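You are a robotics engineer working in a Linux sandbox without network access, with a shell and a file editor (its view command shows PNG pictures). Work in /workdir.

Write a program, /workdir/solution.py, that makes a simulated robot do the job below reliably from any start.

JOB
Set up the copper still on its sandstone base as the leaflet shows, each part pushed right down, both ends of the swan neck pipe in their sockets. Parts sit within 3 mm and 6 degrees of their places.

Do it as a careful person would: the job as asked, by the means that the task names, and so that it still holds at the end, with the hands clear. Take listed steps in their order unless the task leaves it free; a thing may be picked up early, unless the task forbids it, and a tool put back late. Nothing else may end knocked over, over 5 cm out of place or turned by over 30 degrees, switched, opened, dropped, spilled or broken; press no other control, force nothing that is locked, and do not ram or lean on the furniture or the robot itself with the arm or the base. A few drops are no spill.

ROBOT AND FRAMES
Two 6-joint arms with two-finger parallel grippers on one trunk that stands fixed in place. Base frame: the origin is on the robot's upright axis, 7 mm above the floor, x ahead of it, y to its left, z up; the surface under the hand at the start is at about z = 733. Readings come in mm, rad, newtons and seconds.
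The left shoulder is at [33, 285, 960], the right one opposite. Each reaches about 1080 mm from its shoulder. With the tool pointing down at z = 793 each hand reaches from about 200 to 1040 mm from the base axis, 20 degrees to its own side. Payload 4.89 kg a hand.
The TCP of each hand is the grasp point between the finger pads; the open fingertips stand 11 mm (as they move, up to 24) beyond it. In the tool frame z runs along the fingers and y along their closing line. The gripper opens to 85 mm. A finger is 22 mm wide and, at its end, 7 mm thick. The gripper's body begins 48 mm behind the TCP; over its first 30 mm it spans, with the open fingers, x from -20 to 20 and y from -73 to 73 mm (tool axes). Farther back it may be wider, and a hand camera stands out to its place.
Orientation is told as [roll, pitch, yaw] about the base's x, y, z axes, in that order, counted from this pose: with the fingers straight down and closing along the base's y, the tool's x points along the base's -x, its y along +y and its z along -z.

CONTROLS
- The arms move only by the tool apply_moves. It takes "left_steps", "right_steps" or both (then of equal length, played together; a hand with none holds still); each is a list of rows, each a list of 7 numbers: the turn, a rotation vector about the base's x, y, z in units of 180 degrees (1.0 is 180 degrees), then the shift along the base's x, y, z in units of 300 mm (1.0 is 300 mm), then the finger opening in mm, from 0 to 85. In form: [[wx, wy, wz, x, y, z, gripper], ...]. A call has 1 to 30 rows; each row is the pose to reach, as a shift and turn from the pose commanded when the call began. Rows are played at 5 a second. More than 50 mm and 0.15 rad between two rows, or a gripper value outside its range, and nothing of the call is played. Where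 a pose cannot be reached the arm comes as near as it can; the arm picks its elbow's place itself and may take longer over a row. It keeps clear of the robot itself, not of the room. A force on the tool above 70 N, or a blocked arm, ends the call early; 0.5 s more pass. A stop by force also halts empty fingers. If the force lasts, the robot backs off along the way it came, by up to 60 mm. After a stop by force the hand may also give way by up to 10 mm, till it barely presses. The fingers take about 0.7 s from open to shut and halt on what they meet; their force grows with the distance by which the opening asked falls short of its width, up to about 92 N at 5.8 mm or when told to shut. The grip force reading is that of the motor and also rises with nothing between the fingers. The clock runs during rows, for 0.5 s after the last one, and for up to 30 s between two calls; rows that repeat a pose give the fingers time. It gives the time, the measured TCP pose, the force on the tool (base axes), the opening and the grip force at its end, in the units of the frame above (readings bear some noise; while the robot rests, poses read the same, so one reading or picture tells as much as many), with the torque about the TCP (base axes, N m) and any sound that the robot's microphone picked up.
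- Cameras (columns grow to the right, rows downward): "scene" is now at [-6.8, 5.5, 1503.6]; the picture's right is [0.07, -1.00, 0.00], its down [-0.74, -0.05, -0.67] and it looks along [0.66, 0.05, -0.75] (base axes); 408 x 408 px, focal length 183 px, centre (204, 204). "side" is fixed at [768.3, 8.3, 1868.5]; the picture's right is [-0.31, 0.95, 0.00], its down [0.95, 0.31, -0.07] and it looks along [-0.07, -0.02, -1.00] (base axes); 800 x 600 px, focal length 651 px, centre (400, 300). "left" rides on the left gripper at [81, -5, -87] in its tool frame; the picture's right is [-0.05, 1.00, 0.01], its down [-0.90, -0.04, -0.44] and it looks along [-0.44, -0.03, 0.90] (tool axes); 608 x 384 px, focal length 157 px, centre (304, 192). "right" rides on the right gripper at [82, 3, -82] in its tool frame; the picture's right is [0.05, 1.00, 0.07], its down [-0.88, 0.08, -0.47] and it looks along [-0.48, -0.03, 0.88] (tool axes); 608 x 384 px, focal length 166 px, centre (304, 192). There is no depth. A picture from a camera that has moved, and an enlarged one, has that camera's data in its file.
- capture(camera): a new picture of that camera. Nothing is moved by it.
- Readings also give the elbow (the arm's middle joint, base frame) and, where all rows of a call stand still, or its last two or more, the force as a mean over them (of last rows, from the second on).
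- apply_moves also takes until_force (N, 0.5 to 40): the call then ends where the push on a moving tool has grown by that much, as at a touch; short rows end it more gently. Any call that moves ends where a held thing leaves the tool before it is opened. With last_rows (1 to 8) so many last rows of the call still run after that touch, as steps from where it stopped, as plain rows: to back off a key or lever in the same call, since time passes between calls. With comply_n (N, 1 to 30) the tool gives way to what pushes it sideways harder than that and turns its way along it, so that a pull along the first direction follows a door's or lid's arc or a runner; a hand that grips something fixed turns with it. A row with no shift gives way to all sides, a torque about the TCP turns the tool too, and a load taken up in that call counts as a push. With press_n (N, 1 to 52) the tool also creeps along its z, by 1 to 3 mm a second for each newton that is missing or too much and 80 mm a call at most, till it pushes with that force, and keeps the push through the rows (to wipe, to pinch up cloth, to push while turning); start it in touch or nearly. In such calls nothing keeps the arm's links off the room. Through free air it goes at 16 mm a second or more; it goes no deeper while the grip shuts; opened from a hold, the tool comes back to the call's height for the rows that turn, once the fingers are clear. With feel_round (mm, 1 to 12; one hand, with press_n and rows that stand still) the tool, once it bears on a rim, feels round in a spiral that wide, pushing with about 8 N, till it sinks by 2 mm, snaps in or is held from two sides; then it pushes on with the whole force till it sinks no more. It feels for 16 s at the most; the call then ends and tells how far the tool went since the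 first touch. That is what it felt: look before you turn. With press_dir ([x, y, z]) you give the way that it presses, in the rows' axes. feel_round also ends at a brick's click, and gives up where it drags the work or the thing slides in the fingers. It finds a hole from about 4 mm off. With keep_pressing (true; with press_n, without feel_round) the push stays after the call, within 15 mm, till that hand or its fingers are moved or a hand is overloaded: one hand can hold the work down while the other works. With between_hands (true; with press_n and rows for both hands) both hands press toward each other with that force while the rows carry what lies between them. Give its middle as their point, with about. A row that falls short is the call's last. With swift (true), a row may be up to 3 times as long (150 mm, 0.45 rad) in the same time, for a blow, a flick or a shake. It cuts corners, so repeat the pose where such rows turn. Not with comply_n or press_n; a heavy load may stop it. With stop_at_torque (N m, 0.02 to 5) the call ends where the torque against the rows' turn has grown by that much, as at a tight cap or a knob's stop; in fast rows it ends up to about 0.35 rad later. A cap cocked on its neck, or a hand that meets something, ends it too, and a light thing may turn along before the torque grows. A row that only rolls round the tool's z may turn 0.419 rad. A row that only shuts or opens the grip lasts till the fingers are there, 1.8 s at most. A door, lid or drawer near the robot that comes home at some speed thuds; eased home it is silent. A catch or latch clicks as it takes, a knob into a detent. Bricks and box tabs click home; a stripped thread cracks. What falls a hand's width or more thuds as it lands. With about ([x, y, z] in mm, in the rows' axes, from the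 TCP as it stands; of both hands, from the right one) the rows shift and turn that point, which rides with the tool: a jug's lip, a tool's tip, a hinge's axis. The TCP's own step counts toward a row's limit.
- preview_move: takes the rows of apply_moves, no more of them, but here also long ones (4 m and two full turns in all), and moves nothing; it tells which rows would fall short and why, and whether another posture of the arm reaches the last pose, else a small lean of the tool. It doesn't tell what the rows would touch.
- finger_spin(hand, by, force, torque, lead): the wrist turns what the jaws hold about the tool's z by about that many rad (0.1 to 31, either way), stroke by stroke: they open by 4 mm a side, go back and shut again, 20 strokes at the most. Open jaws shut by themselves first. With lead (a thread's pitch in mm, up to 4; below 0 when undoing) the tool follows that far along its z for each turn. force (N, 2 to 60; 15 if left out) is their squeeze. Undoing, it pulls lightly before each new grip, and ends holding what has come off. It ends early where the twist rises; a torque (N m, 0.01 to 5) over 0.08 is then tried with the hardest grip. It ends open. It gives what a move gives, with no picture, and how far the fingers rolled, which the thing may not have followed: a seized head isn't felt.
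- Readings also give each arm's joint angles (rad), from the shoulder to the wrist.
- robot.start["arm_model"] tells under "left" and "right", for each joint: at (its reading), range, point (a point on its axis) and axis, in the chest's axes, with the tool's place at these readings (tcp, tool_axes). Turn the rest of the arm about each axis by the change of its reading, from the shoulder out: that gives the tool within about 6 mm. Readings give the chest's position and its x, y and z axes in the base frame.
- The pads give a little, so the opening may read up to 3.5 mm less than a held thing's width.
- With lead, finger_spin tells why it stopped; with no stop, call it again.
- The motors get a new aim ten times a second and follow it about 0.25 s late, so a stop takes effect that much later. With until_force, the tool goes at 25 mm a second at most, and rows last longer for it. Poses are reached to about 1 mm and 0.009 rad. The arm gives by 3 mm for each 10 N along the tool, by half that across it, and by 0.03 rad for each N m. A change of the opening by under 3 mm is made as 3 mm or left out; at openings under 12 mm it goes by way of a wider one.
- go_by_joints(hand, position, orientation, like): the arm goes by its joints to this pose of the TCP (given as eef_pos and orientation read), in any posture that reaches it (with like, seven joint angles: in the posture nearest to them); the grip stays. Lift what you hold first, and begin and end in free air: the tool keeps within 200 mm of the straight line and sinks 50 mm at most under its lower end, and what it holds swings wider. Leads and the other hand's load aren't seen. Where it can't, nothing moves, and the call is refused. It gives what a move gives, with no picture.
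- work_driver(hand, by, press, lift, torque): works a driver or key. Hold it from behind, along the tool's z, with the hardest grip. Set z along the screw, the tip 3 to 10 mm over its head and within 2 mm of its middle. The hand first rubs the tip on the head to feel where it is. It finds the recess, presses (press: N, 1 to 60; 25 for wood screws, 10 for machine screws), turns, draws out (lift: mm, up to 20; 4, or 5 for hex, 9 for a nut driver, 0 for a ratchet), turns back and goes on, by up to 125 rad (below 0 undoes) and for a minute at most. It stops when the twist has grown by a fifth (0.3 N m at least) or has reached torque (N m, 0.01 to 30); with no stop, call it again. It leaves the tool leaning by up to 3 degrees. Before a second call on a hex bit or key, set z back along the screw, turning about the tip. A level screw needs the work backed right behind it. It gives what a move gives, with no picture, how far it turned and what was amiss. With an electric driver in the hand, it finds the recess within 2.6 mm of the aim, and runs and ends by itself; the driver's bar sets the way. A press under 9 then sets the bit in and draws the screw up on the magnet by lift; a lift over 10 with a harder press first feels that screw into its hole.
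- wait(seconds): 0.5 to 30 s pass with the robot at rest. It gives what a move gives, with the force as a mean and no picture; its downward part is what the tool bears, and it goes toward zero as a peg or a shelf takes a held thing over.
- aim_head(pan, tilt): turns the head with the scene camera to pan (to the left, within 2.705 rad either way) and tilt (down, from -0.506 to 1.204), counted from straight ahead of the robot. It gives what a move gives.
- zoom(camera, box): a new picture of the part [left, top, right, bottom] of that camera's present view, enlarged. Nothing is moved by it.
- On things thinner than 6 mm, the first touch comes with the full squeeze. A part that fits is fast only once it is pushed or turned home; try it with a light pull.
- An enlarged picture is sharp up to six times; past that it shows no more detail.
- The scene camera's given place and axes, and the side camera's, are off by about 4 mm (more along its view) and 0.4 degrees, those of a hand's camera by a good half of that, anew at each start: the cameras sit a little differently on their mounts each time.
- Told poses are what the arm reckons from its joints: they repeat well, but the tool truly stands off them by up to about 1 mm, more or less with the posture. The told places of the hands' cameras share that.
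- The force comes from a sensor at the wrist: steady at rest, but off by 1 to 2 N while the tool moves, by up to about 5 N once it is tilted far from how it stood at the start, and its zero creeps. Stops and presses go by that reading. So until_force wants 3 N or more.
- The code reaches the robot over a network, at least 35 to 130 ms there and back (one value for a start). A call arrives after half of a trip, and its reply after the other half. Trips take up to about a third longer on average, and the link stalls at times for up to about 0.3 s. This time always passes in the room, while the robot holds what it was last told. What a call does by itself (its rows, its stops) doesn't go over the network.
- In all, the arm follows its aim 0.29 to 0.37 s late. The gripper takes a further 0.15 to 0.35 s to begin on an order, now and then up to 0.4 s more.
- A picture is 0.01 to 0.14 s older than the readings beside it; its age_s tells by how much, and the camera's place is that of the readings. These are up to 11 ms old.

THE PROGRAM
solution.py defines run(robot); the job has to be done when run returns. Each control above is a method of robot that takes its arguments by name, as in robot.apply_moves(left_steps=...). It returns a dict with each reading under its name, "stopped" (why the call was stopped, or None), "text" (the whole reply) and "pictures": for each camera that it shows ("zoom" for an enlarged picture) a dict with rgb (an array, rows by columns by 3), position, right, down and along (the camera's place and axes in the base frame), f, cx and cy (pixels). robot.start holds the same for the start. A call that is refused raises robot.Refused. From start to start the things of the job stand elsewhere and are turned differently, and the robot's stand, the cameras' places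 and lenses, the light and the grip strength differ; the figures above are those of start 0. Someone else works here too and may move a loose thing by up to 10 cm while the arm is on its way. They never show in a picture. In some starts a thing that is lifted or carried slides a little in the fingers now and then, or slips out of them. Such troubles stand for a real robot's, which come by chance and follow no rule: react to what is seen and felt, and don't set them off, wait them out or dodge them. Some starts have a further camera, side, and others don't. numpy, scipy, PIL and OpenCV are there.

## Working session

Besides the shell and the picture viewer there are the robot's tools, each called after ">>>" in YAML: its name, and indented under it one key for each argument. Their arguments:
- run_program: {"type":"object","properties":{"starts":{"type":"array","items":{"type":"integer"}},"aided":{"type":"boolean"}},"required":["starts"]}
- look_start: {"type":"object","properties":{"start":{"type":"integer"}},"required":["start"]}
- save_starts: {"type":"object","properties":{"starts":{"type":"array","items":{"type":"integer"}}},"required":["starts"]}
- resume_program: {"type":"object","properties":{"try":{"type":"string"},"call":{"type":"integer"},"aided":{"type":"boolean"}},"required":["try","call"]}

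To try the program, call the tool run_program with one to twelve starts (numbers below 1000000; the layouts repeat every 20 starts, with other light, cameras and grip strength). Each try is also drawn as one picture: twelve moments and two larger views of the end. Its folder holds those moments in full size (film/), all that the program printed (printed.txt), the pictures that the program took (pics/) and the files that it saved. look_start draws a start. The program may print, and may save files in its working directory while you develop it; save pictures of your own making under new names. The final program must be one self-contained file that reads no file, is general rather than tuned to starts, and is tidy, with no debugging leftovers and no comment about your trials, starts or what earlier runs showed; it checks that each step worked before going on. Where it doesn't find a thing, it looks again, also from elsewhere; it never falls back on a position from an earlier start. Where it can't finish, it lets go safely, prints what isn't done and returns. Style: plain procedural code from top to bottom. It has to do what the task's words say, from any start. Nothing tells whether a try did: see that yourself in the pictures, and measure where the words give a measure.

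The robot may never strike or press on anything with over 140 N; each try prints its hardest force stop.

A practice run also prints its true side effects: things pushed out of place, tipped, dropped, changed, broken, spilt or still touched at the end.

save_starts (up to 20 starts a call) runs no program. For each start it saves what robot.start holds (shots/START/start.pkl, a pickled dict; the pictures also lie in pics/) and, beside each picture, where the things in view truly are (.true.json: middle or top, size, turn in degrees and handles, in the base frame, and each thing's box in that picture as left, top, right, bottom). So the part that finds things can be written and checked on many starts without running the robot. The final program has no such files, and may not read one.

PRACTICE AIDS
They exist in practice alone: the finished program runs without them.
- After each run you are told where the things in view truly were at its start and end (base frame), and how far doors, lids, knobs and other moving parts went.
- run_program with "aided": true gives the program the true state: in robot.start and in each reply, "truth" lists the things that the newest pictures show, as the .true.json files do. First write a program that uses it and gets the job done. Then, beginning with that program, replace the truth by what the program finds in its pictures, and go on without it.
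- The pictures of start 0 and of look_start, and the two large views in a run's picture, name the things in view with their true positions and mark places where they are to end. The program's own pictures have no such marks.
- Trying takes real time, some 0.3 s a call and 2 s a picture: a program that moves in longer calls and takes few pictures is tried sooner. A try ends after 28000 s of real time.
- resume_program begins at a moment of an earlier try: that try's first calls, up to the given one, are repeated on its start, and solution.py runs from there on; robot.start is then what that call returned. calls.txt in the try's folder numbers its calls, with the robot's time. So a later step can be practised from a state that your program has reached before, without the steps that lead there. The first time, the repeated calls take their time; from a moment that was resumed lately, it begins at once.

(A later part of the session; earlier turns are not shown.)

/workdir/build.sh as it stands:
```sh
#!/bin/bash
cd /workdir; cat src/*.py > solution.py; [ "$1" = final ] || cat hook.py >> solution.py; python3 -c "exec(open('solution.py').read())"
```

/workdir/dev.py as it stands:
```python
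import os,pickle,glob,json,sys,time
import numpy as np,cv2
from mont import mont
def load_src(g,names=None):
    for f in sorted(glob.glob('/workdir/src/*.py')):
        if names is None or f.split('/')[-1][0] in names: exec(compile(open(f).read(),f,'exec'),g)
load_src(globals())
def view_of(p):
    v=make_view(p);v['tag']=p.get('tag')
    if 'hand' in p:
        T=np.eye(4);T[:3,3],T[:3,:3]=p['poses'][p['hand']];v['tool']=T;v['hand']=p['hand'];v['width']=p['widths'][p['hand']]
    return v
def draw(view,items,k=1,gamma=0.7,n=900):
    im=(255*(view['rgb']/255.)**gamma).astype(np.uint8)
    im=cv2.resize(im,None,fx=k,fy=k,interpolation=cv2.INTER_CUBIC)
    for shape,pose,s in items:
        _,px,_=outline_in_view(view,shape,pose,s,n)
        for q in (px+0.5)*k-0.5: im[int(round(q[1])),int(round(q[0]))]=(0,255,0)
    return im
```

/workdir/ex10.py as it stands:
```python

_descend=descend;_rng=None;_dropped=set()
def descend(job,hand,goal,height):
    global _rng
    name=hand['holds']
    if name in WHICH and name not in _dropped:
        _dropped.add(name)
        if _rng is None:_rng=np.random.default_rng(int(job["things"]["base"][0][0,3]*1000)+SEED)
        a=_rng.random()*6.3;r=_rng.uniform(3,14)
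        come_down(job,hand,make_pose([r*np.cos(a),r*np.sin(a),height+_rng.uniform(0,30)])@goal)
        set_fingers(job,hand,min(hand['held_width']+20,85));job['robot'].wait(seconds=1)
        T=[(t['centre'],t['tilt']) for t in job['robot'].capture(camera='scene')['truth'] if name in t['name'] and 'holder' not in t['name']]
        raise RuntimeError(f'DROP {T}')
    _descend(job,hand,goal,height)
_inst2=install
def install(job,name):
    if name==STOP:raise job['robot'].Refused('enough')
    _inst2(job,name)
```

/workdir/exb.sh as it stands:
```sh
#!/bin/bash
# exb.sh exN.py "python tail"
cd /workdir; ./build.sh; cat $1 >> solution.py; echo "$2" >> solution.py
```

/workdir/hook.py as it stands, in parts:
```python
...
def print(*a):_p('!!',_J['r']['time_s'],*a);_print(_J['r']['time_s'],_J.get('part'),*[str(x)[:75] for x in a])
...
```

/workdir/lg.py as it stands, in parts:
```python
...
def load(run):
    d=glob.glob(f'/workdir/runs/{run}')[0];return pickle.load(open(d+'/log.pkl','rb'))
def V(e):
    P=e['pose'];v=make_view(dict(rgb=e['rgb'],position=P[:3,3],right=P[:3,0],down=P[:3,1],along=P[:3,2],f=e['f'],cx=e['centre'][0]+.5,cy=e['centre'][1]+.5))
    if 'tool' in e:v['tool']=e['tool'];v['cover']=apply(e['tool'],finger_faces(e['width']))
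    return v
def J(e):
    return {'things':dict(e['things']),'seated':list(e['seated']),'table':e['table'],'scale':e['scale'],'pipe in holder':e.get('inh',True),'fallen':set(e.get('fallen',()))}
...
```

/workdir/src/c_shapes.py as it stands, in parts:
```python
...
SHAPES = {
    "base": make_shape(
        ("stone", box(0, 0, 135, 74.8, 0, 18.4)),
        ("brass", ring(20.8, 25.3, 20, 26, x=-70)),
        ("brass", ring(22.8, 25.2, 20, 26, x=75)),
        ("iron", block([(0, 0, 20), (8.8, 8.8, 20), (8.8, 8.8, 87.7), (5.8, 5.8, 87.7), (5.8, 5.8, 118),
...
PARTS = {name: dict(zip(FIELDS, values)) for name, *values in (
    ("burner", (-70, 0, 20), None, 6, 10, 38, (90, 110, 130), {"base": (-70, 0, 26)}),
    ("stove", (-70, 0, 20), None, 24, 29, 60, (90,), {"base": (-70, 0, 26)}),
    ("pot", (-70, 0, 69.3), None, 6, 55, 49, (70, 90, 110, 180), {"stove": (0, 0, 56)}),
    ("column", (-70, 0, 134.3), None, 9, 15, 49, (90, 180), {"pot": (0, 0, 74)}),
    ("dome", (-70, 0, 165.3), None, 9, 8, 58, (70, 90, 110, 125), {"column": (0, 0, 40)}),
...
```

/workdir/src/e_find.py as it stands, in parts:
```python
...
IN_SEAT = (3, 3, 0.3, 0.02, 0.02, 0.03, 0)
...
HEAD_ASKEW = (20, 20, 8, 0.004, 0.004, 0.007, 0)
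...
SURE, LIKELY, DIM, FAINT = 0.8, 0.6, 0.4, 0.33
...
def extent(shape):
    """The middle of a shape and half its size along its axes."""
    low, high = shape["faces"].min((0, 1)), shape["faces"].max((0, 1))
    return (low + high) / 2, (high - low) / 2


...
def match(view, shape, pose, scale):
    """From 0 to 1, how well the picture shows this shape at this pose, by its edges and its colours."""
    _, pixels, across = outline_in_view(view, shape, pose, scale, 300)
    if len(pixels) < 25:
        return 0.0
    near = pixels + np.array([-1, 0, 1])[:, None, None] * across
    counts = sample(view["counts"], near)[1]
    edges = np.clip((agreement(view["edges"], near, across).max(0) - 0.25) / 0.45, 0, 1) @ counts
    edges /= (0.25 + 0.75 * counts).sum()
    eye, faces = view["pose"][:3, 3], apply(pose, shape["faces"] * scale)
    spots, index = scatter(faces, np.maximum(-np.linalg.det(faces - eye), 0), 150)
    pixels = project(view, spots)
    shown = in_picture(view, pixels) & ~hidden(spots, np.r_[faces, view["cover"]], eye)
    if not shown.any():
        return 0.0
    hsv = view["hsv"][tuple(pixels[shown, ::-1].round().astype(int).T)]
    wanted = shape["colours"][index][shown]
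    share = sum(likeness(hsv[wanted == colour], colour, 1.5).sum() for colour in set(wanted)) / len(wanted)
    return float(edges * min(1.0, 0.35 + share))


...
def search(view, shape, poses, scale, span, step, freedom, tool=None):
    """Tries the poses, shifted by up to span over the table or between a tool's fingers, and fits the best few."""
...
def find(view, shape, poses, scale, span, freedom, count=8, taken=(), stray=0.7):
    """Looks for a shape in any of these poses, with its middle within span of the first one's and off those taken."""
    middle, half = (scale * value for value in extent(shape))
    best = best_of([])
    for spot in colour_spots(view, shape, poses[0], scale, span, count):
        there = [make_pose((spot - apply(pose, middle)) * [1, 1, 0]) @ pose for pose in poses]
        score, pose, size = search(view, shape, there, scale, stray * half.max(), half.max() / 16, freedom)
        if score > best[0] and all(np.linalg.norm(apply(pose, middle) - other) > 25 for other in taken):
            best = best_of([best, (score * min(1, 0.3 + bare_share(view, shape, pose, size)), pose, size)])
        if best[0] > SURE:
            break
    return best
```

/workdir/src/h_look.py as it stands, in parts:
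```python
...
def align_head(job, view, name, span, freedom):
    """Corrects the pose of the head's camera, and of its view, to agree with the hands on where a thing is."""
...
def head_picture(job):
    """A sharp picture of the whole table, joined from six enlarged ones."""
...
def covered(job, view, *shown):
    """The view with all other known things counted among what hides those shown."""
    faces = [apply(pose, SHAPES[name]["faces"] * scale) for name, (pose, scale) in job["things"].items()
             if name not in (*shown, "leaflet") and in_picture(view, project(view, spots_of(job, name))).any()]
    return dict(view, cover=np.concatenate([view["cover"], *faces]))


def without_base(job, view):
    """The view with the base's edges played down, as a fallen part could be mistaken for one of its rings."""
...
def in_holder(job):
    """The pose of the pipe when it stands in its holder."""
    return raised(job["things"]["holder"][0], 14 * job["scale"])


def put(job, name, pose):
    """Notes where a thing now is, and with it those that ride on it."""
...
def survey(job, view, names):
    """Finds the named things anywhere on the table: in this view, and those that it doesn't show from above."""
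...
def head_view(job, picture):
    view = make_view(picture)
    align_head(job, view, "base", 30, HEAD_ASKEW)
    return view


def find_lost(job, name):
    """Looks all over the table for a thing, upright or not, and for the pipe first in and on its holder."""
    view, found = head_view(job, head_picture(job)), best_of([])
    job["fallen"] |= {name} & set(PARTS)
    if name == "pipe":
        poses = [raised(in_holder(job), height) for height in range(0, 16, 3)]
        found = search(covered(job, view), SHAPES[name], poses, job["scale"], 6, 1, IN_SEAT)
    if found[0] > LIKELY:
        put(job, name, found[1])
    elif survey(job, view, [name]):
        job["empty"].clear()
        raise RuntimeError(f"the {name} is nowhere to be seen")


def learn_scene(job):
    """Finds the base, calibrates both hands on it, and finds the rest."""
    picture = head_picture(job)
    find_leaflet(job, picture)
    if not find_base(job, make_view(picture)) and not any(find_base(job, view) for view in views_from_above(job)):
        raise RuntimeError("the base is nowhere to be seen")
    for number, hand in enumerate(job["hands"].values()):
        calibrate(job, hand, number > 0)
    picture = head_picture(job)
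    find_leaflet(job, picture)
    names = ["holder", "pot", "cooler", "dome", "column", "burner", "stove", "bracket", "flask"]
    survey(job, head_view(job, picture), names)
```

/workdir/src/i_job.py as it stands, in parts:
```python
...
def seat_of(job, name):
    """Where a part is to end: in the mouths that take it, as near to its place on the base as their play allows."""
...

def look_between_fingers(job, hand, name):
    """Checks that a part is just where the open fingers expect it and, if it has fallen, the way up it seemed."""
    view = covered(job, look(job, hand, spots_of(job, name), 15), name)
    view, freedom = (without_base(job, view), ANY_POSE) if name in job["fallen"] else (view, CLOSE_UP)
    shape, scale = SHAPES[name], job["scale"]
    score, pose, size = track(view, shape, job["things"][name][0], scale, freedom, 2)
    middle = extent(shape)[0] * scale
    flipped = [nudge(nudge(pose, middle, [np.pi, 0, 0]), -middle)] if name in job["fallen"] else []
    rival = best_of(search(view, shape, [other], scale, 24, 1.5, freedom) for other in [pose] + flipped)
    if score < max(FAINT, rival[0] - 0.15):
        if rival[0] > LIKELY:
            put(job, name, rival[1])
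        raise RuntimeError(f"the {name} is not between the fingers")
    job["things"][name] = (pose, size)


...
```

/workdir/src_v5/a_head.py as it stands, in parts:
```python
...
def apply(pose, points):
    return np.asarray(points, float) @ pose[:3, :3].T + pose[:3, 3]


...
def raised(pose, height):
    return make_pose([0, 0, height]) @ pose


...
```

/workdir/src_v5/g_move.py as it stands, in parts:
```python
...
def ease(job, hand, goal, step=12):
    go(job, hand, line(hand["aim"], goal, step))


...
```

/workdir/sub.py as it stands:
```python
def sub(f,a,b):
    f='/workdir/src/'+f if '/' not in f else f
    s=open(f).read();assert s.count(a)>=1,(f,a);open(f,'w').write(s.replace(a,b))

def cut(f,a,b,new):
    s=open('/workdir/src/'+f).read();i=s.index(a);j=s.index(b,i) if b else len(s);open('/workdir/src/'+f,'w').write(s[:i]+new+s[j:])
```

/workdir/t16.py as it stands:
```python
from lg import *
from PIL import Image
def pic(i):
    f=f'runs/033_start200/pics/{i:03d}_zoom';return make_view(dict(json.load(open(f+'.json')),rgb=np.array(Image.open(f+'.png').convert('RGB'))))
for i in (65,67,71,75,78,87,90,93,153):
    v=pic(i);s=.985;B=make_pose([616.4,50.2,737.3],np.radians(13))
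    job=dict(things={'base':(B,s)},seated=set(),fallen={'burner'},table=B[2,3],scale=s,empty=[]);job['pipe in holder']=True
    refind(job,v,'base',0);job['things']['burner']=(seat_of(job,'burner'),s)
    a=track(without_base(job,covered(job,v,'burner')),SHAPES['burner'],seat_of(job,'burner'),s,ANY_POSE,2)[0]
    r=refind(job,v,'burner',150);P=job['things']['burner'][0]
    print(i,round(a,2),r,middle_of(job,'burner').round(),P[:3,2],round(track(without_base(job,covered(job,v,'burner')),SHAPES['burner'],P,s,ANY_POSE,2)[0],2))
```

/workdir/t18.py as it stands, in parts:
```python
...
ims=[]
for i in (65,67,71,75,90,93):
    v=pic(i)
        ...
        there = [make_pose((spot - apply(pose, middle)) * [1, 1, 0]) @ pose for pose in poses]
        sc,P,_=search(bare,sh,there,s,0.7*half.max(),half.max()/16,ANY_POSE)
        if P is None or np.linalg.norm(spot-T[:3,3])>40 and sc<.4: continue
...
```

```bash
cd /workdir && grep -n "" runs/034_start200/trace.txt | sed -n '/DROP/,$p' | grep -v "check_load\|refind T \(pot\|col\|dome\|flask\|brack\|cool\|hold\)" | cut -c1-150 | head -110
```

```text
48:!! 73.8 Trouble: DROP [([538.0, 19.0, 778.0], 0)].
49:77.6 GRIP burner left [548.1  33.5 786.3] yaw -77 lean 0
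50:    13 refind T burner 0.19 [0.3 2.5 0.4] 1.000
51:    13 refind burner 0.84 [-10.  -15.6   5.6] 1.000
52:    13 refind T base 0.98 [-0.1  0.1 -0. ] 1.000
54:80.2 GRIP burner left [538.   14.9 785.4] yaw -114 lean 0
55:    lower 8 False z 785.6 dev [-0.   0.2  0.2] [-0.3, -0.5, 0.2]
56:    14 look_between_fingers T burner 0.86 [-1.   3.2  6.8] 1.000
57:    14 <genexpr> burner 0.86 [-0.  0.  0.] 1.000
58:    14 <genexpr> burner 0.19 [8.6 9.8 0.7] 1.000
59:    ease dev [-0.1  0.1  0.3]
63:    load change [-0.  -0.2  0.2] [-0.   0.5 -0. ] w 37.2
64:    15 refind T base 0.99 [-0.2  0.2 -0. ] 1.002
65:    lower 8 False z 798.0 dev [-0.  -0.   0.2] [0.1, -0.3, -1.3]
69:    load change [ 0.2 -0.  -0.2] [ 0.  -0.1 -0. ] w 37.2
70:    ease dev [-0.6 -0.   0.1]
71:    lower 4 True z 782.3 dev [-0.   0.1  0. ] [0.3, -0.4, -0.3]
72:    lower 6 True z 782.3 dev [-0.   0.1  0. ] [0.3, -0.4, -0.3]
73:    lower 9 True z 782.3 dev [-0.   0.1  0. ] [0.1, -0.1, 0.1]
74:118.2 EXTRA {'the left tool went since the first touch': [2.1, 5.5, 0.0]}
75:    FEEL [ 2.4  5.5 -0.1]
76:    lower 15 True z 782.3 dev [ 0.  -0.1  0. ] [-3.2, 0.5, 1.4]
77:    lower 30 True z 782.3 dev [ 0.  -0.1  0. ] [-4.0, 0.5, 1.9]
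78:    HIGH burner 2.6 122.0
79:    17 refind T base 0.69 [0.6 1.  0. ] 1.000
80:    17 refind base 0.90 [1.9 2.9 0. ] 1.003
81:    ease dev [ 0.5 -1.4 -0.4]
82:    CENTRE [ 1.   1.1 -0.1] [ 1.9 -3.3 -1.5]
83:    18 check_seated T burner 0.96 [-0.7  0.9  0.1] 1.000
84:    18 check_seated burner 0.96 [0.9 2.4 0.1] 1.000
85:    SEATED burner True [1.3 2.2] tilt 0.2
86:!! 127.3 Trouble: the burner sits 2.5 mm off its place.
87:    19 refind T burner 0.75 [-1.5 -0.4  3.5] 1.000
88:    19 refind burner 0.75 [-1.5 -0.4  3.5] 1.000
89:    19 FIND burner 0.00
90:    19 FIND burner 0.84 [551.   40.5 753.4] 2
91:    19 refind T base 0.99 [1.3 1.1 0. ] 1.000
92:130.3 GRIP burner left [550.2  41.2 785.9] yaw -41 lean -2
93:    20 refind T burner 0.70 [-1.1  1.4  1.4] 1.000
94:    20 refind burner 0.70 [-1.1  1.4  1.4] 1.000
95:    20 FIND burner 0.00
96:    20 FIND burner 0.71 [549.8  41.9 754.9] 1
97:    20 refind T base 0.99 [-0.2  0.1 -0. ] 1.001
100:143.7 GRIP burner left [550.3  40.8 785.7] yaw -42 lean 1
101:    lower 8 False z 785.3 dev [ 0.2  0.2 -0.4] [-0.1, -0.5, 0.2]
102:    21 look_between_fingers T burner 0.80 [ 0.1 -0.4  0.9] 1.000
103:    21 <genexpr> burner 0.80 [ 0. -0. -0.] 1.000
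104:    21 <genexpr> burner 0.28 [-11.7   9.8  -5.7] 1.000
105:165.9 STOP stopped in row 3 (left hand): the held thing left the tool; the commanded pose i [(array([550.8,  40.8, 810.3]), 5.6, 'burner'), (array
106:!! 165.9 Trouble: stopped in row 3 (left hand): the held thing left the tool; the commanded pose is now the measured one.
110:    load change [-1.4 -0.7 25.3] [ 0.8 -0.8  0.8] w 5.6
111:    22 refind T base 0.99 [ 0.1 -0.2  0. ] 1.002
112:    lower 8 False z 828.1 dev [ 0.6  0.  -0.1] [-0.5, -0.5, -0.1]
116:    load change [ 0.2  0.  -0.2] [-0.  0. -0.] w 5.6
117:    ease dev [ 0.4  0.1 -0.7]
118:    lower 4 True z 810.2 dev [0.6 0.1 0. ] [0.9, -0.5, 0.0]
119:    lower 15 True z 810.2 dev [0.7 0.1 0. ] [0.4, -0.5, 0.4]
120:    HIGH burner 0.1 184.6
121:    24 refind T base 0.99 [0.2 0.3 0. ] 1.001
122:    CENTRE [0. 0. 0.] [0. 0. 0.]
123:    25 check_seated T burner 0.98 [-0.3  0.1  0.3] 1.000
124:    25 check_seated burner 0.98 [0.3 0.  0.3] 1.000
125:    SEATED burner True [ 0.3 -0.2] tilt 0.4
126:188.3 GRIP stove right [ 675.7 -326.2  781.6] yaw 42 lean -0
127:    26 refind T stove 0.94 [1.8 0.9 0. ] 1.000
131:196.9 GRIP stove right [ 677.6 -325.3  781.6] yaw 45 lean -0
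132:    lower 8 False z 781.8 dev [-0.2  0.1  0.2] [0.4, 0.4, 0.4]
133:    27 look_between_fingers T stove 0.84 [-0.1  0.1  0. ] 1.001
134:    27 <genexpr> stove 0.85 [-0.  0.  0.] 1.001
135:    ease dev [-0.6  0.1  0.5]
139:    load change [-0.1  0.1  0.2] [-0.  -0.1 -0. ] w 58.5
140:    28 refind T base 0.96 [-0.8  1.3 -0. ] 0.999
141:!! 213.5 Trouble: DROP [([551.0, 42.0, 780.0], 0)].
142:    29 refind T base 0.95 [0.5 0.2 0. ] 1.000
143:    bare 1.0
144:    30 check_seated T burner 0.64 [-0.7 -1.2  0.3] 1.000
145:    30 check_seated burner 0.68 [-0.2  0.9  0.1] 1.000
146:    SEATED burner True [0. 1.] tilt 0.0
147:219.6 GRIP stove right [549.8  42.  801.2] yaw 41 lean 0
148:    31 refind T stove 0.89 [ 1.2  0.5 -0.6] 1.000
149:    31 refind T base 0.94 [0.  0.1 0. ] 0.999
151:    31 refind pot 0.76 [ 0.  -0.8  0. ] 1.000
154:222.4 GRIP stove right [550.9  42.5 801. ] yaw 37 lean 0
155:    lower 8 False z 800.7 dev [ 0.1 -0.4 -0.3] [0.5, 0.5, 0.9]
156:    32 look_between_fingers T stove 0.80 [-0.  -0.1  0.2] 1.000
157:    32 <genexpr> stove 0.79 [-0. -0.  0.] 1.000
158:    32 <genexpr> stove 0.74 [-0.2 -0.1  0.1] 1.000
159:    ease dev [-0.2  0.2  0.5]
163:    load change [-0.1  0.1  0.3] [ 0.  -0.2 -0. ] w 57.6
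164:    33 refind T base 0.98 [-0.3  0.1 -0. ] 0.999
165:    lower 8 False z 837.0 dev [0.4 0.1 0.3] [0.5, -0.1, -1.6]
169:    load change [ 0.2 -0.  -0.1] [-0.   0.1 -0. ] w 57.6
170:    ease dev [ 0.5 -0.2 -0.3]
171:    lower 4 True z 800.9 dev [ 0.1 -0.   0. ] [-0.5, 0.4, 1.1]
172:    lower 15 True z 800.8 dev [0.5 0.3 0. ] [-0.5, 0.3, 1.1]
173:    HIGH stove -0.1 244.2
174:    35 refind T base 0.61 [ 0.1 -0.1  0. ] 0.999
175:    35 refind base 0.61 [ 0.1 -0.1  0. ] 0.999
176:    35 with_riders T base 0.61 [ 0. -0.  0.] 1.000
177:    35 FIND base 0.15 [537.8  39.9 734.2] 0
178:    35 with_riders T base 0.18 [-0.  0. -0.] 1.000
179:    CENTRE [0. 0. 0.] [0. 0. 0.]
180:    36 check_seated T stove 0.90 [-0.1  0.   0. ] 1.000
181:    36 check_seated stove 0.90 [0.6 0.1 0. ] 1.000
182:    SEATED stove True [ 0.6 -0. ] tilt 0.1
183:!! 248.4 Stopped: enough.
184:!! 252.5 Not done: pot, column, dome, flask, bracket, cooler, pipe
185:END burner 0.48 0.69 -0.6 0 -87.0
186:END stove 1.27 -0.48 -0.47 0 162.0
187:END pot -2.29 271.13 -68.75 0 -77.0
```

```bash
cd /workdir && grep -n "adjust\|look_between_fingers T burner\|HIGH" runs/034_start200/trace.txt; for n in burner stove pot column dome flask bracket cooler pipe; do echo -n "$n "; cat runs/03[0-2]_*/trace.txt 2>/dev/null | grep "look_between_fingers T $n" | awk '{print $NF}' | grep -v '^1.000$' | python3 -c "
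import sys,numpy as np;a=np.array([float(x) for x in sys.stdin]);print(len(a),a.mean().round(4),a.std().round(4))"; done; python3 lg.py 2 900 034_start200:13,14,15,16
```

```text
12:adjust 0.94 [614.8  49.7 734.2] yaw 13.3 len 265.8 [-0.1 -0.7  3.2]
19:adjust 0.93 [614.6  50.8 734.2] yaw 13.2 len 265.7 [-1.1 -2.2  0.5]
40:    11 look_between_fingers T burner 0.89 [-0.1  0.  -0. ] 1.001
56:    14 look_between_fingers T burner 0.86 [-1.   3.2  6.8] 1.000
78:    HIGH burner 2.6 122.0
102:    21 look_between_fingers T burner 0.80 [ 0.1 -0.4  0.9] 1.000
120:    HIGH burner 0.1 184.6
173:    HIGH stove -0.1 244.2
burner 4 0.9972 0.0029
stove 4 0.9982 0.0046
pot 5 1.0016 0.0026
column 3 0.9987 0.0017
dome 3 1.002 0.0022
flask 1 0.998 0.0
bracket 2 0.9995 0.0015
cooler 1 1.001 0.0
pipe 2 1.001 0.0
```

View /tmp/a.png

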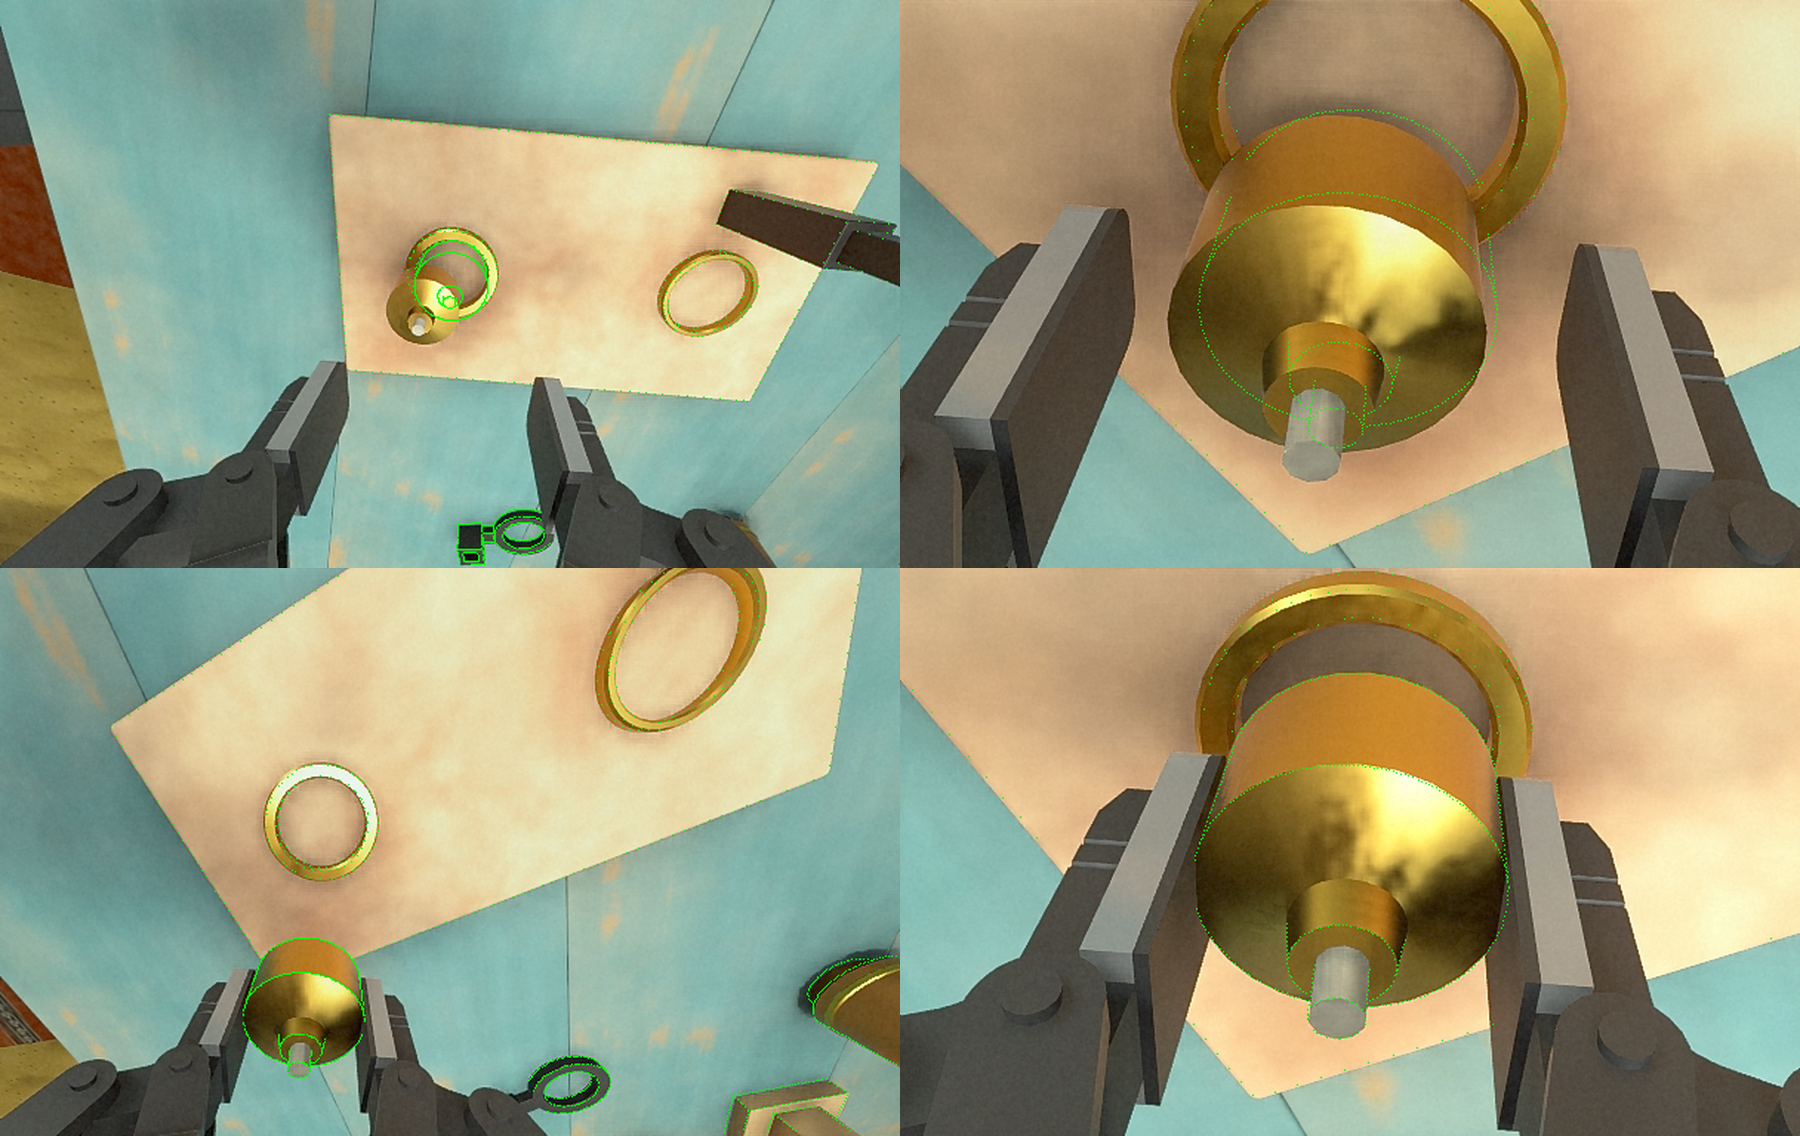

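```bash
cd /workdir && python3 - <<'E'
from sub import *
sub('i_job.py','''    look_between_fingers(job, hand, name)
    load[[0, 2], 3]''','''    look_between_fingers(job, hand, name)
    higher = (job["things"][name][0] - hand["tool"] @ load)[2, 3]
    if higher > 2:
        ease(job, hand, raised(hand["aim"], higher))
    load[[0, 2], 3]''')
E
sed -i 's/0.7\*half.max()/1.3*half.max()/; s/for i in (65,67,71,75,90,93)/for i in (67,90)/' t18.py; python3 t18.py
```

```text
[559.51  25.76 775.49] [ 0.77 -0.64 -0.01]
67 TRUE 0.7 1.0
   [544.  39. 777.] 0.72 [559.  26. 777.] [ 0.78 -0.62  0.  ] 1.0
90 TRUE 0.68 1.0
   [647. 118. 777.] 0.43 [638.  96. 784.] [ 0.26 -0.97  0.01] 1.0
   [545.  36. 777.] 0.59 [557.  27. 780.] [ 0.73 -0.68 -0.01] 1.0
```

```bash
cd /workdir && python3 - <<'E'
from sub import *
sub('e_find.py','(0.25 + 0.75 * counts)','(0.1 + 0.9 * counts)')
E
python3 t16.py; sed -i 's/r=_rng.uniform(3,14)/r=_rng.uniform(RMIN,RMAX)/' ex10.py;  ./exb.sh ex10.py "SEED,WHICH,STOP,RMIN,RMAX=2,['burner','stove','pot'],'column',10,32"
```

```text
65 0.35 False [549.  34. 777.] [0. 0. 1.] 0.35
67 0.26 True [559.  25. 776.] [ 0.78 -0.62  0.  ] 0.76
71 0.35 True [559.  25. 776.] [ 0.76 -0.66 -0.01] 0.89
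75 0.35 False [549.  34. 777.] [0. 0. 1.] 0.35
78 0.31 True [559.  25. 776.] [ 0.75 -0.66 -0.02] 0.74
87 0.34 False [549.  34. 777.] [0. 0. 1.] 0.34
90 0.39 True [559.  26. 776.] [ 0.73 -0.68 -0.01] 0.74
93 0.36 False [549.  35. 777.] [0. 0. 1.] 0.36
153 0.04 False [549.  33. 777.] [0. 0. 1.] 0.04
```

>>> run_program:
  starts: [1,2,3,4]
  aided: true

```text
start 1: the program ran to its end; ended at 246 s after 160 calls; force stops 0; side effects: none; picture: runs/035_start1/film.png
truly, at the start (base frame, mm): sandstone still base middle [635.0, -2.0, 800.0], turned -76.0 degrees; brass spirit burner middle [554.0, -371.0, 763.0], turned -168.0 degrees; iron stove drum middle [561.0, 223.0, 771.0], turned -82.0 degrees; copper still pot middle [570.0, 414.0, 779.0], turned -95.0 degrees; brass herb column middle [780.0, 122.0, 763.0], turned -11.0 degrees; copper onion dome middle [843.0, -27.0, 772.0], turned 35.0 degrees; blue scent flask middle [478.0, 232.0, 773.0], turned -130.0 degrees; iron ring bracket middle [560.0, -249.0, 756.0], turned 87.0 degrees; copper cooler drum middle [510.0, -98.0, 785.0], turned -2.0 degrees; copper swan neck pipe middle [670.0, -301.0, 803.0], turned -103.0 degrees; pipe holder middle [670.0, -301.0, 781.0], turned -103.0 degrees
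truly, at the end (base frame, mm): sandstone still base middle [635.0, -2.0, 800.0], turned -76.0 degrees; brass spirit burner middle [619.0, 63.0, 782.0], turned -130.0 degrees; iron stove drum middle [618.0, 63.0, 790.0], turned -93.0 degrees; copper still pot middle [619.0, 62.0, 844.0], turned -121.0 degrees; brass herb column middle [780.0, 122.0, 763.0], turned -11.0 degrees; copper onion dome middle [843.0, -27.0, 772.0], turned 35.0 degrees; blue scent flask middle [478.0, 232.0, 773.0], turned -130.0 degrees; iron ring bracket middle [560.0, -249.0, 756.0], turned 87.0 degrees; copper cooler drum middle [510.0, -98.0, 785.0], turned -2.0 degrees; copper swan neck pipe middle [670.0, -301.0, 803.0], turned -103.0 degrees
73.8 burner Trouble: DROP [([696.0, 204.0, 763.0], 0)].
93.8 burner Trouble: the burner is not between the fingers.
145.0 stove Trouble: DROP [([619.0, 63.0, 790.0], 0)].
200.8 pot Trouble: DROP [([642.0, 67.0, 851.0], 0)].
206.9 pot Trouble: stopped in row 2 (left hand): the held thing left the tool; the co
242.0 pot Stopped: enough.
246.0 pot Not done: column, dome, flask, bracket, cooler, pipe
ENDS burn 1.1/0 stov 1.3/0 pot 0.6/0 colu 213.6/0 dome 286.8/0 flas 348.9/0 brac 226.8/0 cool 165.0/0 pipe 328.7/0
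cpu 39

start 2: the program ran to its end; ended at 536 s after 251 calls; force stops 0; side effects: none; picture: runs/035_start2/film.png
truly, at the start (base frame, mm): sandstone still base middle [663.0, 31.0, 796.0], turned 166.0 degrees; brass spirit burner middle [454.0, -10.0, 754.0], turned -142.0 degrees; iron stove drum middle [793.0, 314.0, 762.0], turned 143.0 degrees; copper still pot middle [613.0, 486.0, 772.0], turned -59.0 degrees; brass herb column middle [411.0, 181.0, 754.0], turned -88.0 degrees; copper onion dome middle [674.0, -202.0, 763.0], turned -155.0 degrees; blue scent flask middle [525.0, 262.0, 764.0], turned 34.0 degrees; iron ring bracket middle [586.0, -363.0, 745.0], turned 35.0 degrees; copper cooler drum middle [459.0, -205.0, 779.0], turned 68.0 degrees; copper swan neck pipe middle [813.0, -240.0, 799.0], turned -98.0 degrees; leaflet middle [980.0, 283.0, 867.0], turned -85.0 degrees; pipe holder middle [813.0, -240.0, 774.0], turned -98.0 degrees
truly, at the end (base frame, mm): sandstone still base middle [663.0, 31.0, 796.0], turned 166.0 degrees; brass spirit burner middle [736.0, 12.0, 775.0], turned 116.0 degrees; iron stove drum middle [735.0, 13.0, 784.0], turned 147.0 degrees; copper still pot middle [613.0, 486.0, 772.0], turned -59.0 degrees; brass herb column middle [411.0, 181.0, 754.0], turned -88.0 degrees; copper onion dome middle [674.0, -202.0, 763.0], turned -155.0 degrees; blue scent flask middle [525.0, 262.0, 764.0], turned 34.0 degrees; iron ring bracket middle [586.0, -363.0, 745.0], turned 35.0 degrees; copper cooler drum middle [459.0, -205.0, 779.0], turned 68.0 degrees; copper swan neck pipe middle [813.0, -240.0, 799.0], turned -98.0 degrees
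72.4 burner Trouble: DROP [([733.0, -45.0, 775.0], 0)].
192.1 stove Trouble: DROP [([735.0, 13.0, 784.0], 0)].
225.5 stove Trouble: the stove is not where it was.
249.1 stove Trouble: the stove is not where it was.
278.4 stove Trouble: the stove is not where it was.
304.0 stove Trouble: the stove is not where it was.
332.0 stove Trouble: the stove is not where it was.
375.8 stove Trouble: the stove is not between the fingers.
401.8 stove Trouble: the stove is not where it was.
435.0 stove Trouble: the stove is not where it was.
458.2 stove Trouble: the stove is not where it was.
487.9 stove Trouble: no hand can take the stove where it is to go.
531.4 stove Trouble: no hand can take the stove where it is to go.
531.4 stove Stopped: the stove won't go in.
536.3 stove Not done: stove, pot, column, dome, flask, bracket, cooler, pipe
ENDS burn 1.2/0 stov 0.5/0 pot 494.2/0 colu 392.5/0 dome 285.2/0 flas 220.7/0 brac 408.4/0 cool 299.4/0 pipe 348.2/0
cpu 226

start 3: the program ran to its end; ended at 358 s after 213 calls; force stops 0; side effects: none; picture: runs/035_start3/film.png
truly, at the start (base frame, mm): sandstone still base middle [698.0, -29.0, 810.0], turned -95.0 degrees; brass spirit burner middle [826.0, -47.0, 769.0], turned 164.0 degrees; iron stove drum middle [686.0, -300.0, 777.0], turned -14.0 degrees; copper still pot middle [611.0, 262.0, 787.0], turned -85.0 degrees; brass herb column middle [596.0, 172.0, 769.0], turned -76.0 degrees; copper onion dome middle [856.0, 99.0, 778.0], turned -86.0 degrees; blue scent flask middle [463.0, -12.0, 779.0], turned -148.0 degrees; iron ring bracket middle [510.0, -150.0, 760.0], turned -7.0 degrees; copper cooler drum middle [503.0, -287.0, 794.0], turned -137.0 degrees; copper swan neck pipe middle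 [807.0, -337.0, 813.0], turned -111.0 degrees; pipe holder middle [807.0, -338.0, 788.0], turned -111.0 degrees
truly, at the end (base frame, mm): sandstone still base middle [698.0, -29.0, 810.0], turned -95.0 degrees; brass spirit burner middle [705.0, 45.0, 790.0], turned -98.0 degrees; iron stove drum middle [705.0, 45.0, 798.0], turned -20.0 degrees; copper still pot middle [705.0, 45.0, 860.0], turned -167.0 degrees; brass herb column middle [596.0, 172.0, 769.0], turned -76.0 degrees; copper onion dome middle [856.0, 99.0, 778.0], turned -86.0 degrees; blue scent flask middle [463.0, -12.0, 779.0], turned -148.0 degrees; iron ring bracket middle [510.0, -150.0, 760.0], turned -7.0 degrees; copper cooler drum middle [503.0, -287.0, 794.0], turned -137.0 degrees; copper swan neck pipe middle [807.0, -337.0, 813.0], turned -111.0 degrees
70.5 burner Trouble: stopped in row 4 (right hand): the held thing left the tool; the c
98.1 burner Trouble: DROP [([726.0, 238.0, 769.0], 0)].
149.3 burner Trouble: stopped in row 3 (left hand): the held thing left the tool; the co
194.0 stove Trouble: stopped in row 9 (right hand): the held thing left the tool; the c
225.9 stove Trouble: DROP [([704.0, 44.0, 798.0], 0)].
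291.8 pot Trouble: DROP [([667.0, -28.0, 808.0], 0)].
353.2 pot Stopped: enough.
357.7 pot Not done: column, dome, flask, bracket, cooler, pipe
ENDS burn 0.6/0 stov 0.5/0 pot 0.5/0 colu 219.4/0 dome 237.7/0 flas 248.8/0 brac 222.4/0 cool 274.2/0 pipe 358.7/0
cpu 66

start 4: the program ran to its end; ended at 348 s after 195 calls; force stops 0; side effects: none; picture: runs/035_start4/film.png
truly, at the start (base frame, mm): sandstone still base middle [674.0, 2.0, 793.0], turned -5.0 degrees; brass spirit burner middle [858.0, 279.0, 756.0], turned -122.0 degrees; iron stove drum middle [631.0, 324.0, 764.0], turned 5.0 degrees; copper still pot middle [535.0, 289.0, 772.0], turned 57.0 degrees; brass herb column middle [760.0, 249.0, 756.0], turned -160.0 degrees; copper onion dome middle [716.0, -174.0, 765.0], turned -1.0 degrees; blue scent flask middle [524.0, -291.0, 766.0], turned 146.0 degrees; iron ring bracket middle [962.0, -128.0, 749.0], turned 50.0 degrees; copper cooler drum middle [639.0, -241.0, 779.0], turned 119.0 degrees; copper swan neck pipe middle [786.0, -217.0, 796.0], turned -99.0 degrees; pipe holder middle [786.0, -217.0, 774.0], turned -99.0 degrees
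truly, at the end (base frame, mm): sandstone still base middle [674.0, 2.0, 793.0], turned -5.0 degrees; brass spirit burner middle [608.0, 9.0, 775.0], turned -159.0 degrees; iron stove drum middle [608.0, 8.0, 783.0], turned -60.0 degrees; copper still pot middle [607.0, 8.0, 837.0], turned 69.0 degrees; brass herb column middle [760.0, 249.0, 756.0], turned -160.0 degrees; copper onion dome middle [716.0, -174.0, 765.0], turned -1.0 degrees; blue scent flask middle [524.0, -291.0, 766.0], turned 146.0 degrees; iron ring bracket middle [962.0, -128.0, 749.0], turned 50.0 degrees; copper cooler drum middle [639.0, -241.0, 779.0], turned 119.0 degrees; copper swan neck pipe middle [786.0, -217.0, 796.0], turned -99.0 degrees
73.5 burner Trouble: DROP [([592.0, 17.0, 781.0], 0)].
85.0 burner Trouble: the burner is not between the fingers.
134.7 stove Trouble: DROP [([610.0, 14.0, 786.0], 7)].
168.4 stove Trouble: the stove is not between the fingers.
219.2 pot Trouble: DROP [([518.0, 10.0, 780.0], 31)].
249.8 pot Trouble: no hand can take the pot where it is to go.
283.5 pot Trouble: the pot is not between the fingers.
344.1 pot Stopped: enough.
348.1 pot Not done: column, dome, flask, bracket, cooler, pipe
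ENDS burn 1.3/0 stov 0.4/0 pot 1.5/0 colu 311.7/0 dome 262.0/0 flas 362.2/0 brac 270.7/0 cool 271.0/0 pipe 280.4/0
cpu 91
```

```bash
cd /workdir && grep -n "" runs/035_start2/trace.txt | sed -n '/192.1/,$p' | grep -v "check_load\|refind T \(pot\|col\|dome\|flask\|brack\|cool\|hold\)" | cut -c1-130 | head -36; grep -n "" runs/035_start2/trace.txt | sed -n '/72.4/,/192.1/p' | grep "GRIP\|FIND\|HIGH\|!!" | cut -c1-120
```

```text
128:!! 192.1 Trouble: DROP [([735.0, 13.0, 784.0], 0)].
129:    27 refind T base 0.97 [-0.2  0.3  0. ] 1.000
130:    bare 1.0
131:    28 check_seated T burner 0.90 [ 0.1 -0.4  0.4] 1.000
132:    28 check_seated burner 0.94 [ 0.1 -1.   0. ] 1.000
133:    SEATED burner True [-0.5  0.9] tilt 0.2
134:    29 align_head base 0.89 [-0.4 -1.  -0. ] 1.000
135:    29 FIND stove 0.50 [825.5  18.  786.1] 91
136:    29 FIND stove 0.00
137:    30 FIND stove 0.64 [655.4 754.7 778.7] 85
138:    30 FIND stove 0.48 [ 678.7 -178.6  780.8] 62
139:213.8 GRIP stove left [698.  734.8 776.1] yaw 137 lean -28
140:    31 refind T stove 0.04 [0.1 0.8 0.1] 1.000
141:    31 refind stove 0.10 [-5.6 24.2 -0.4] 1.000
142:    31 FIND stove 0.19 [644.7 670.  762.8] 90
143:    31 FIND stove 0.00
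144:!! 225.5 Trouble: the stove is not where it was.
145:    32 align_head base 0.90 [ 0.   0.1 -0. ] 1.000
146:    32 FIND stove 0.49 [759.8  14.5 789.5] 89
147:    32 FIND stove 0.00
148:    33 FIND stove 0.38 [244.4 132.6 764.2] 90
149:    33 FIND stove 0.62 [ 662.8 -176.2  780.2] 55
150:239.9 GRIP stove left [ 659.1 -166.3  792.8] yaw -68 lean -12
151:    34 refind T stove 0.12 [  2.   -3.3 -11.5] 1.000
152:    34 refind stove 0.30 [ 12.7 -18.5  -3.6] 1.000
153:    34 FIND stove 0.39 [ 672.2 -169.5  764.2] 85
154:    34 FIND stove 0.16 [672.5 -62.8 775.3] 43
155:!! 249.1 Trouble: the stove is not where it was.
156:    35 align_head base 0.90 [-0. -0.  0.] 1.000
157:    35 FIND stove 0.50 [764.2  14.9 785.8] 89
158:    35 FIND stove 0.00
159:    36 FIND stove 0.34 [574.8 483.6 778.5] 90
160:    36 FIND stove 0.60 [ 662.  -174.9  781.6] 55
161:266.5 GRIP stove right [ 657.9 -165.6  791.5] yaw 113 lean 27
162:    37 refind T stove 0.03 [ 0.3 -1.8 -9.1] 1.000
163:    37 refind stove 0.10 [ 5.1 -6.5 -1.4] 1.000
49:!! 72.4 Trouble: DROP [([733.0, -45.0, 775.0], 0)].
51:    13 FIND burner 0.47 [897.3  81.5 764.9] 131
52:    13 FIND burner 0.93 [723.5 -44.5 763.3] 92
53:80.6 GRIP burner right [740.2 -45.4 786.7] yaw 177 lean -21
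56:    14 FIND burner 0.81 [725.6 -44.3 762.9] 134
65:98.2 GRIP burner left [719.4 -50.9 781.1] yaw -165 lean 33
68:    15 FIND burner 0.00
69:    15 FIND burner 0.95 [732.8 -44.4 753.8] 0
73:112.9 GRIP burner left [732.8 -44.6 786. ] yaw -123 lean 0
85:146.9 GRIP burner left [660.8 240.1 765.3] yaw -105 lean 0
89:148.9 GRIP burner left [660.8 240.2 764.7] yaw -100 lean 0
108:    HIGH burner -0.3 169.4
115:173.7 GRIP stove left [791.9 313.9 781.4] yaw -95 lean -0
118:177.0 GRIP stove left [792.5 313.9 781.4] yaw -95 lean 0
128:!! 192.1 Trouble: DROP [([735.0, 13.0, 784.0], 0)].
```

```bash
cd /workdir && python3 - <<'E'
from sub import *
sub('e_find.py','other) > 25 for','other) > 30 for')
cut('h_look.py','def find_lost','def learn_scene','''def find_at_home(job, view, name):
    """Looks for a part in and on its seat, and for the pipe also in and on its holder. Tells whether it is there."""
    shape, scale, view = SHAPES[name], job["scale"], without_base(job, covered(job, view))
    for home in [seat_of(job, name)] + ([in_holder(job)] if name == "pipe" else []):
        score, pose, _ = search(view, shape, [raised(home, height) for height in range(0, 16, 3)], scale, 6, 1, IN_SEAT)
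        middle = apply(home, extent(shape)[0] * scale)
        if score > LIKELY and all(np.linalg.norm(middle - place) > 30 for place in job["empty"]):
            put(job, name, pose)
            return True
    return False


def find_lost(job, name):
    """Looks all over the table for a thing, upright or not."""
    view = head_view(job, head_picture(job))
    job["fallen"] |= {name} & set(PARTS)
    if not (name in PARTS and find_at_home(job, view, name)) and survey(job, view, [name]):
        job["empty"].clear()
        raise RuntimeError(f"the {name} is nowhere to be seen")


''')
E
cat > t20.py <<'E'
from lg import *
# score of the seat hypothesis in every head picture taken in the middle of a run
for d in sorted(glob.glob('runs/0[23]*_start*/log.pkl')):
    run=d.split('/')[1]
    if int(run[:3])<int(sys.argv[1]):continue
    seen=set()
    for i,e in enumerate(load(run)):
        n=e['part']
        if e['tag']=='head' and n in PARTS and n not in e['things'] and n not in seen:
            seen.add(n)
            job=J(e);job.update(seated=set(job['seated']),empty=[]);v=V(e);job['head']=dict(v)
            try:
                align_head(job,v,'base',30,HEAD_ASKEW);w=without_base(job,covered(job,v))
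                sc,P,_=search(w,SHAPES[n],[raised(seat_of(job,n),h) for h in range(0,16,3)],job['scale'],6,1,IN_SEAT)
                print(run[:3]+run[9:],n,round(sc,2),end=' | ')
            except KeyError as k: pass
E
python3 t20.py 20
```

```text
020141 bracket 0.11 | 020156 bracket 0.07 | 021162 stove 0.04 | 021165 bracket 0.09 | 024168 burner 0.06 | 024168 stove 0.04 | 024168 pot 0.14 | 024168 column 0.15 | 024168 dome 0.32 | 024168 cooler 0.45 | 024168 pipe 0.35 | 024169 burner 0.18 | 024169 stove 0.1 | 024169 pot 0.14 | 024169 column 0.15 | 025168 burner 0.08 | 025168 stove 0.05 | 025168 pot 0.15 | 025168 column 0.15 | 025168 dome 0.34 | 025168 cooler 0.46 | 025168 pipe 0.37 | 025169 burner 0.18 | 025169 stove 0.09 | 025169 pot 0.15 | 025169 column 0.14 | 025169 dome 0.24 | 025169 cooler 0.21 | 025169 pipe 0.1 | 025170 burner 0.25 | 025170 stove 0.1 | 025170 pot 0.18 | 025170 column 0.32 | 025170 dome 0.45 | 025170 cooler 0.3 | 025170 pipe 0.36 | 025171 burner 0.32 | 025171 stove 0.08 | 025171 pot 0.15 | 025171 column 0.21 | 027171 stove 0.07 | 027171 column 0.21 | 027171 dome 0.4 | 027171 flask 0.07 | 027171 bracket 0.09 | 027171 cooler 0.22 | 028172 stove 0.09 | 028173 stove 0.04 | 028173 pot 0.11 | 028173 column 0.17 | 028173 dome 0.34 | 028173 flask 0.01 | 028173 bracket 0.06 | 028173 cooler 0.38 | 028173 pipe 0.3 | 028174 stove 0.1 | 028174 pot 0.31 | 028174 column 0.37 | 028175 stove 0.05 | 028175 pot 0.14 | 028175 column 0.12 | 028175 dome 0.3 | 028175 flask 0.03 | 028175 bracket 0.13 | 028175 cooler 0.19 | 028175 pipe 0.15 | 029172 stove 0.09 | 029172 pot 0.2 | 029172 column 0.32 | 029172 dome 0.46 | 029172 flask 0.1 | 029172 bracket 0.12 | 031173 burner 0.08 | 031173 stove 0.18 | 031173 pot 0.12 | 031173 column 0.18 | 031174 stove 0.1 | 031174 pot 0.29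 | 031174 column 0.36 | 031174 dome 0.43 | 031176 burner 0.28 | 031176 stove 0.06 | 031176 flask 0.05 | 031176 bracket 0.07 | 031176 pipe 0.15 | 031177 burner 0.39 | 031177 stove 0.1 | 031177 pot 0.34 | 031177 column 0.31 | 031177 dome 0.26 | 031177 flask 0.09 | 031177 bracket 0.18 | 031177 cooler 0.17 | 031177 pipe 0.27 | 032177 pipe 0.23 | 032177 dome 0.33 | 0351 burner 0.42 | 0351 pot 0.28 | 0352 burner 0.21 | 0352 stove 0.96 | 0353 burner 0.34 | 0353 stove 0.08 | 0353 pot 0.19 | 0354 stove 0.98 | 
```

```bash
cd /workdir && ./exb.sh ex10.py "SEED,WHICH,STOP,RMIN,RMAX=3,list(PARTS),None,0,8"
```

```text
(no output)
```

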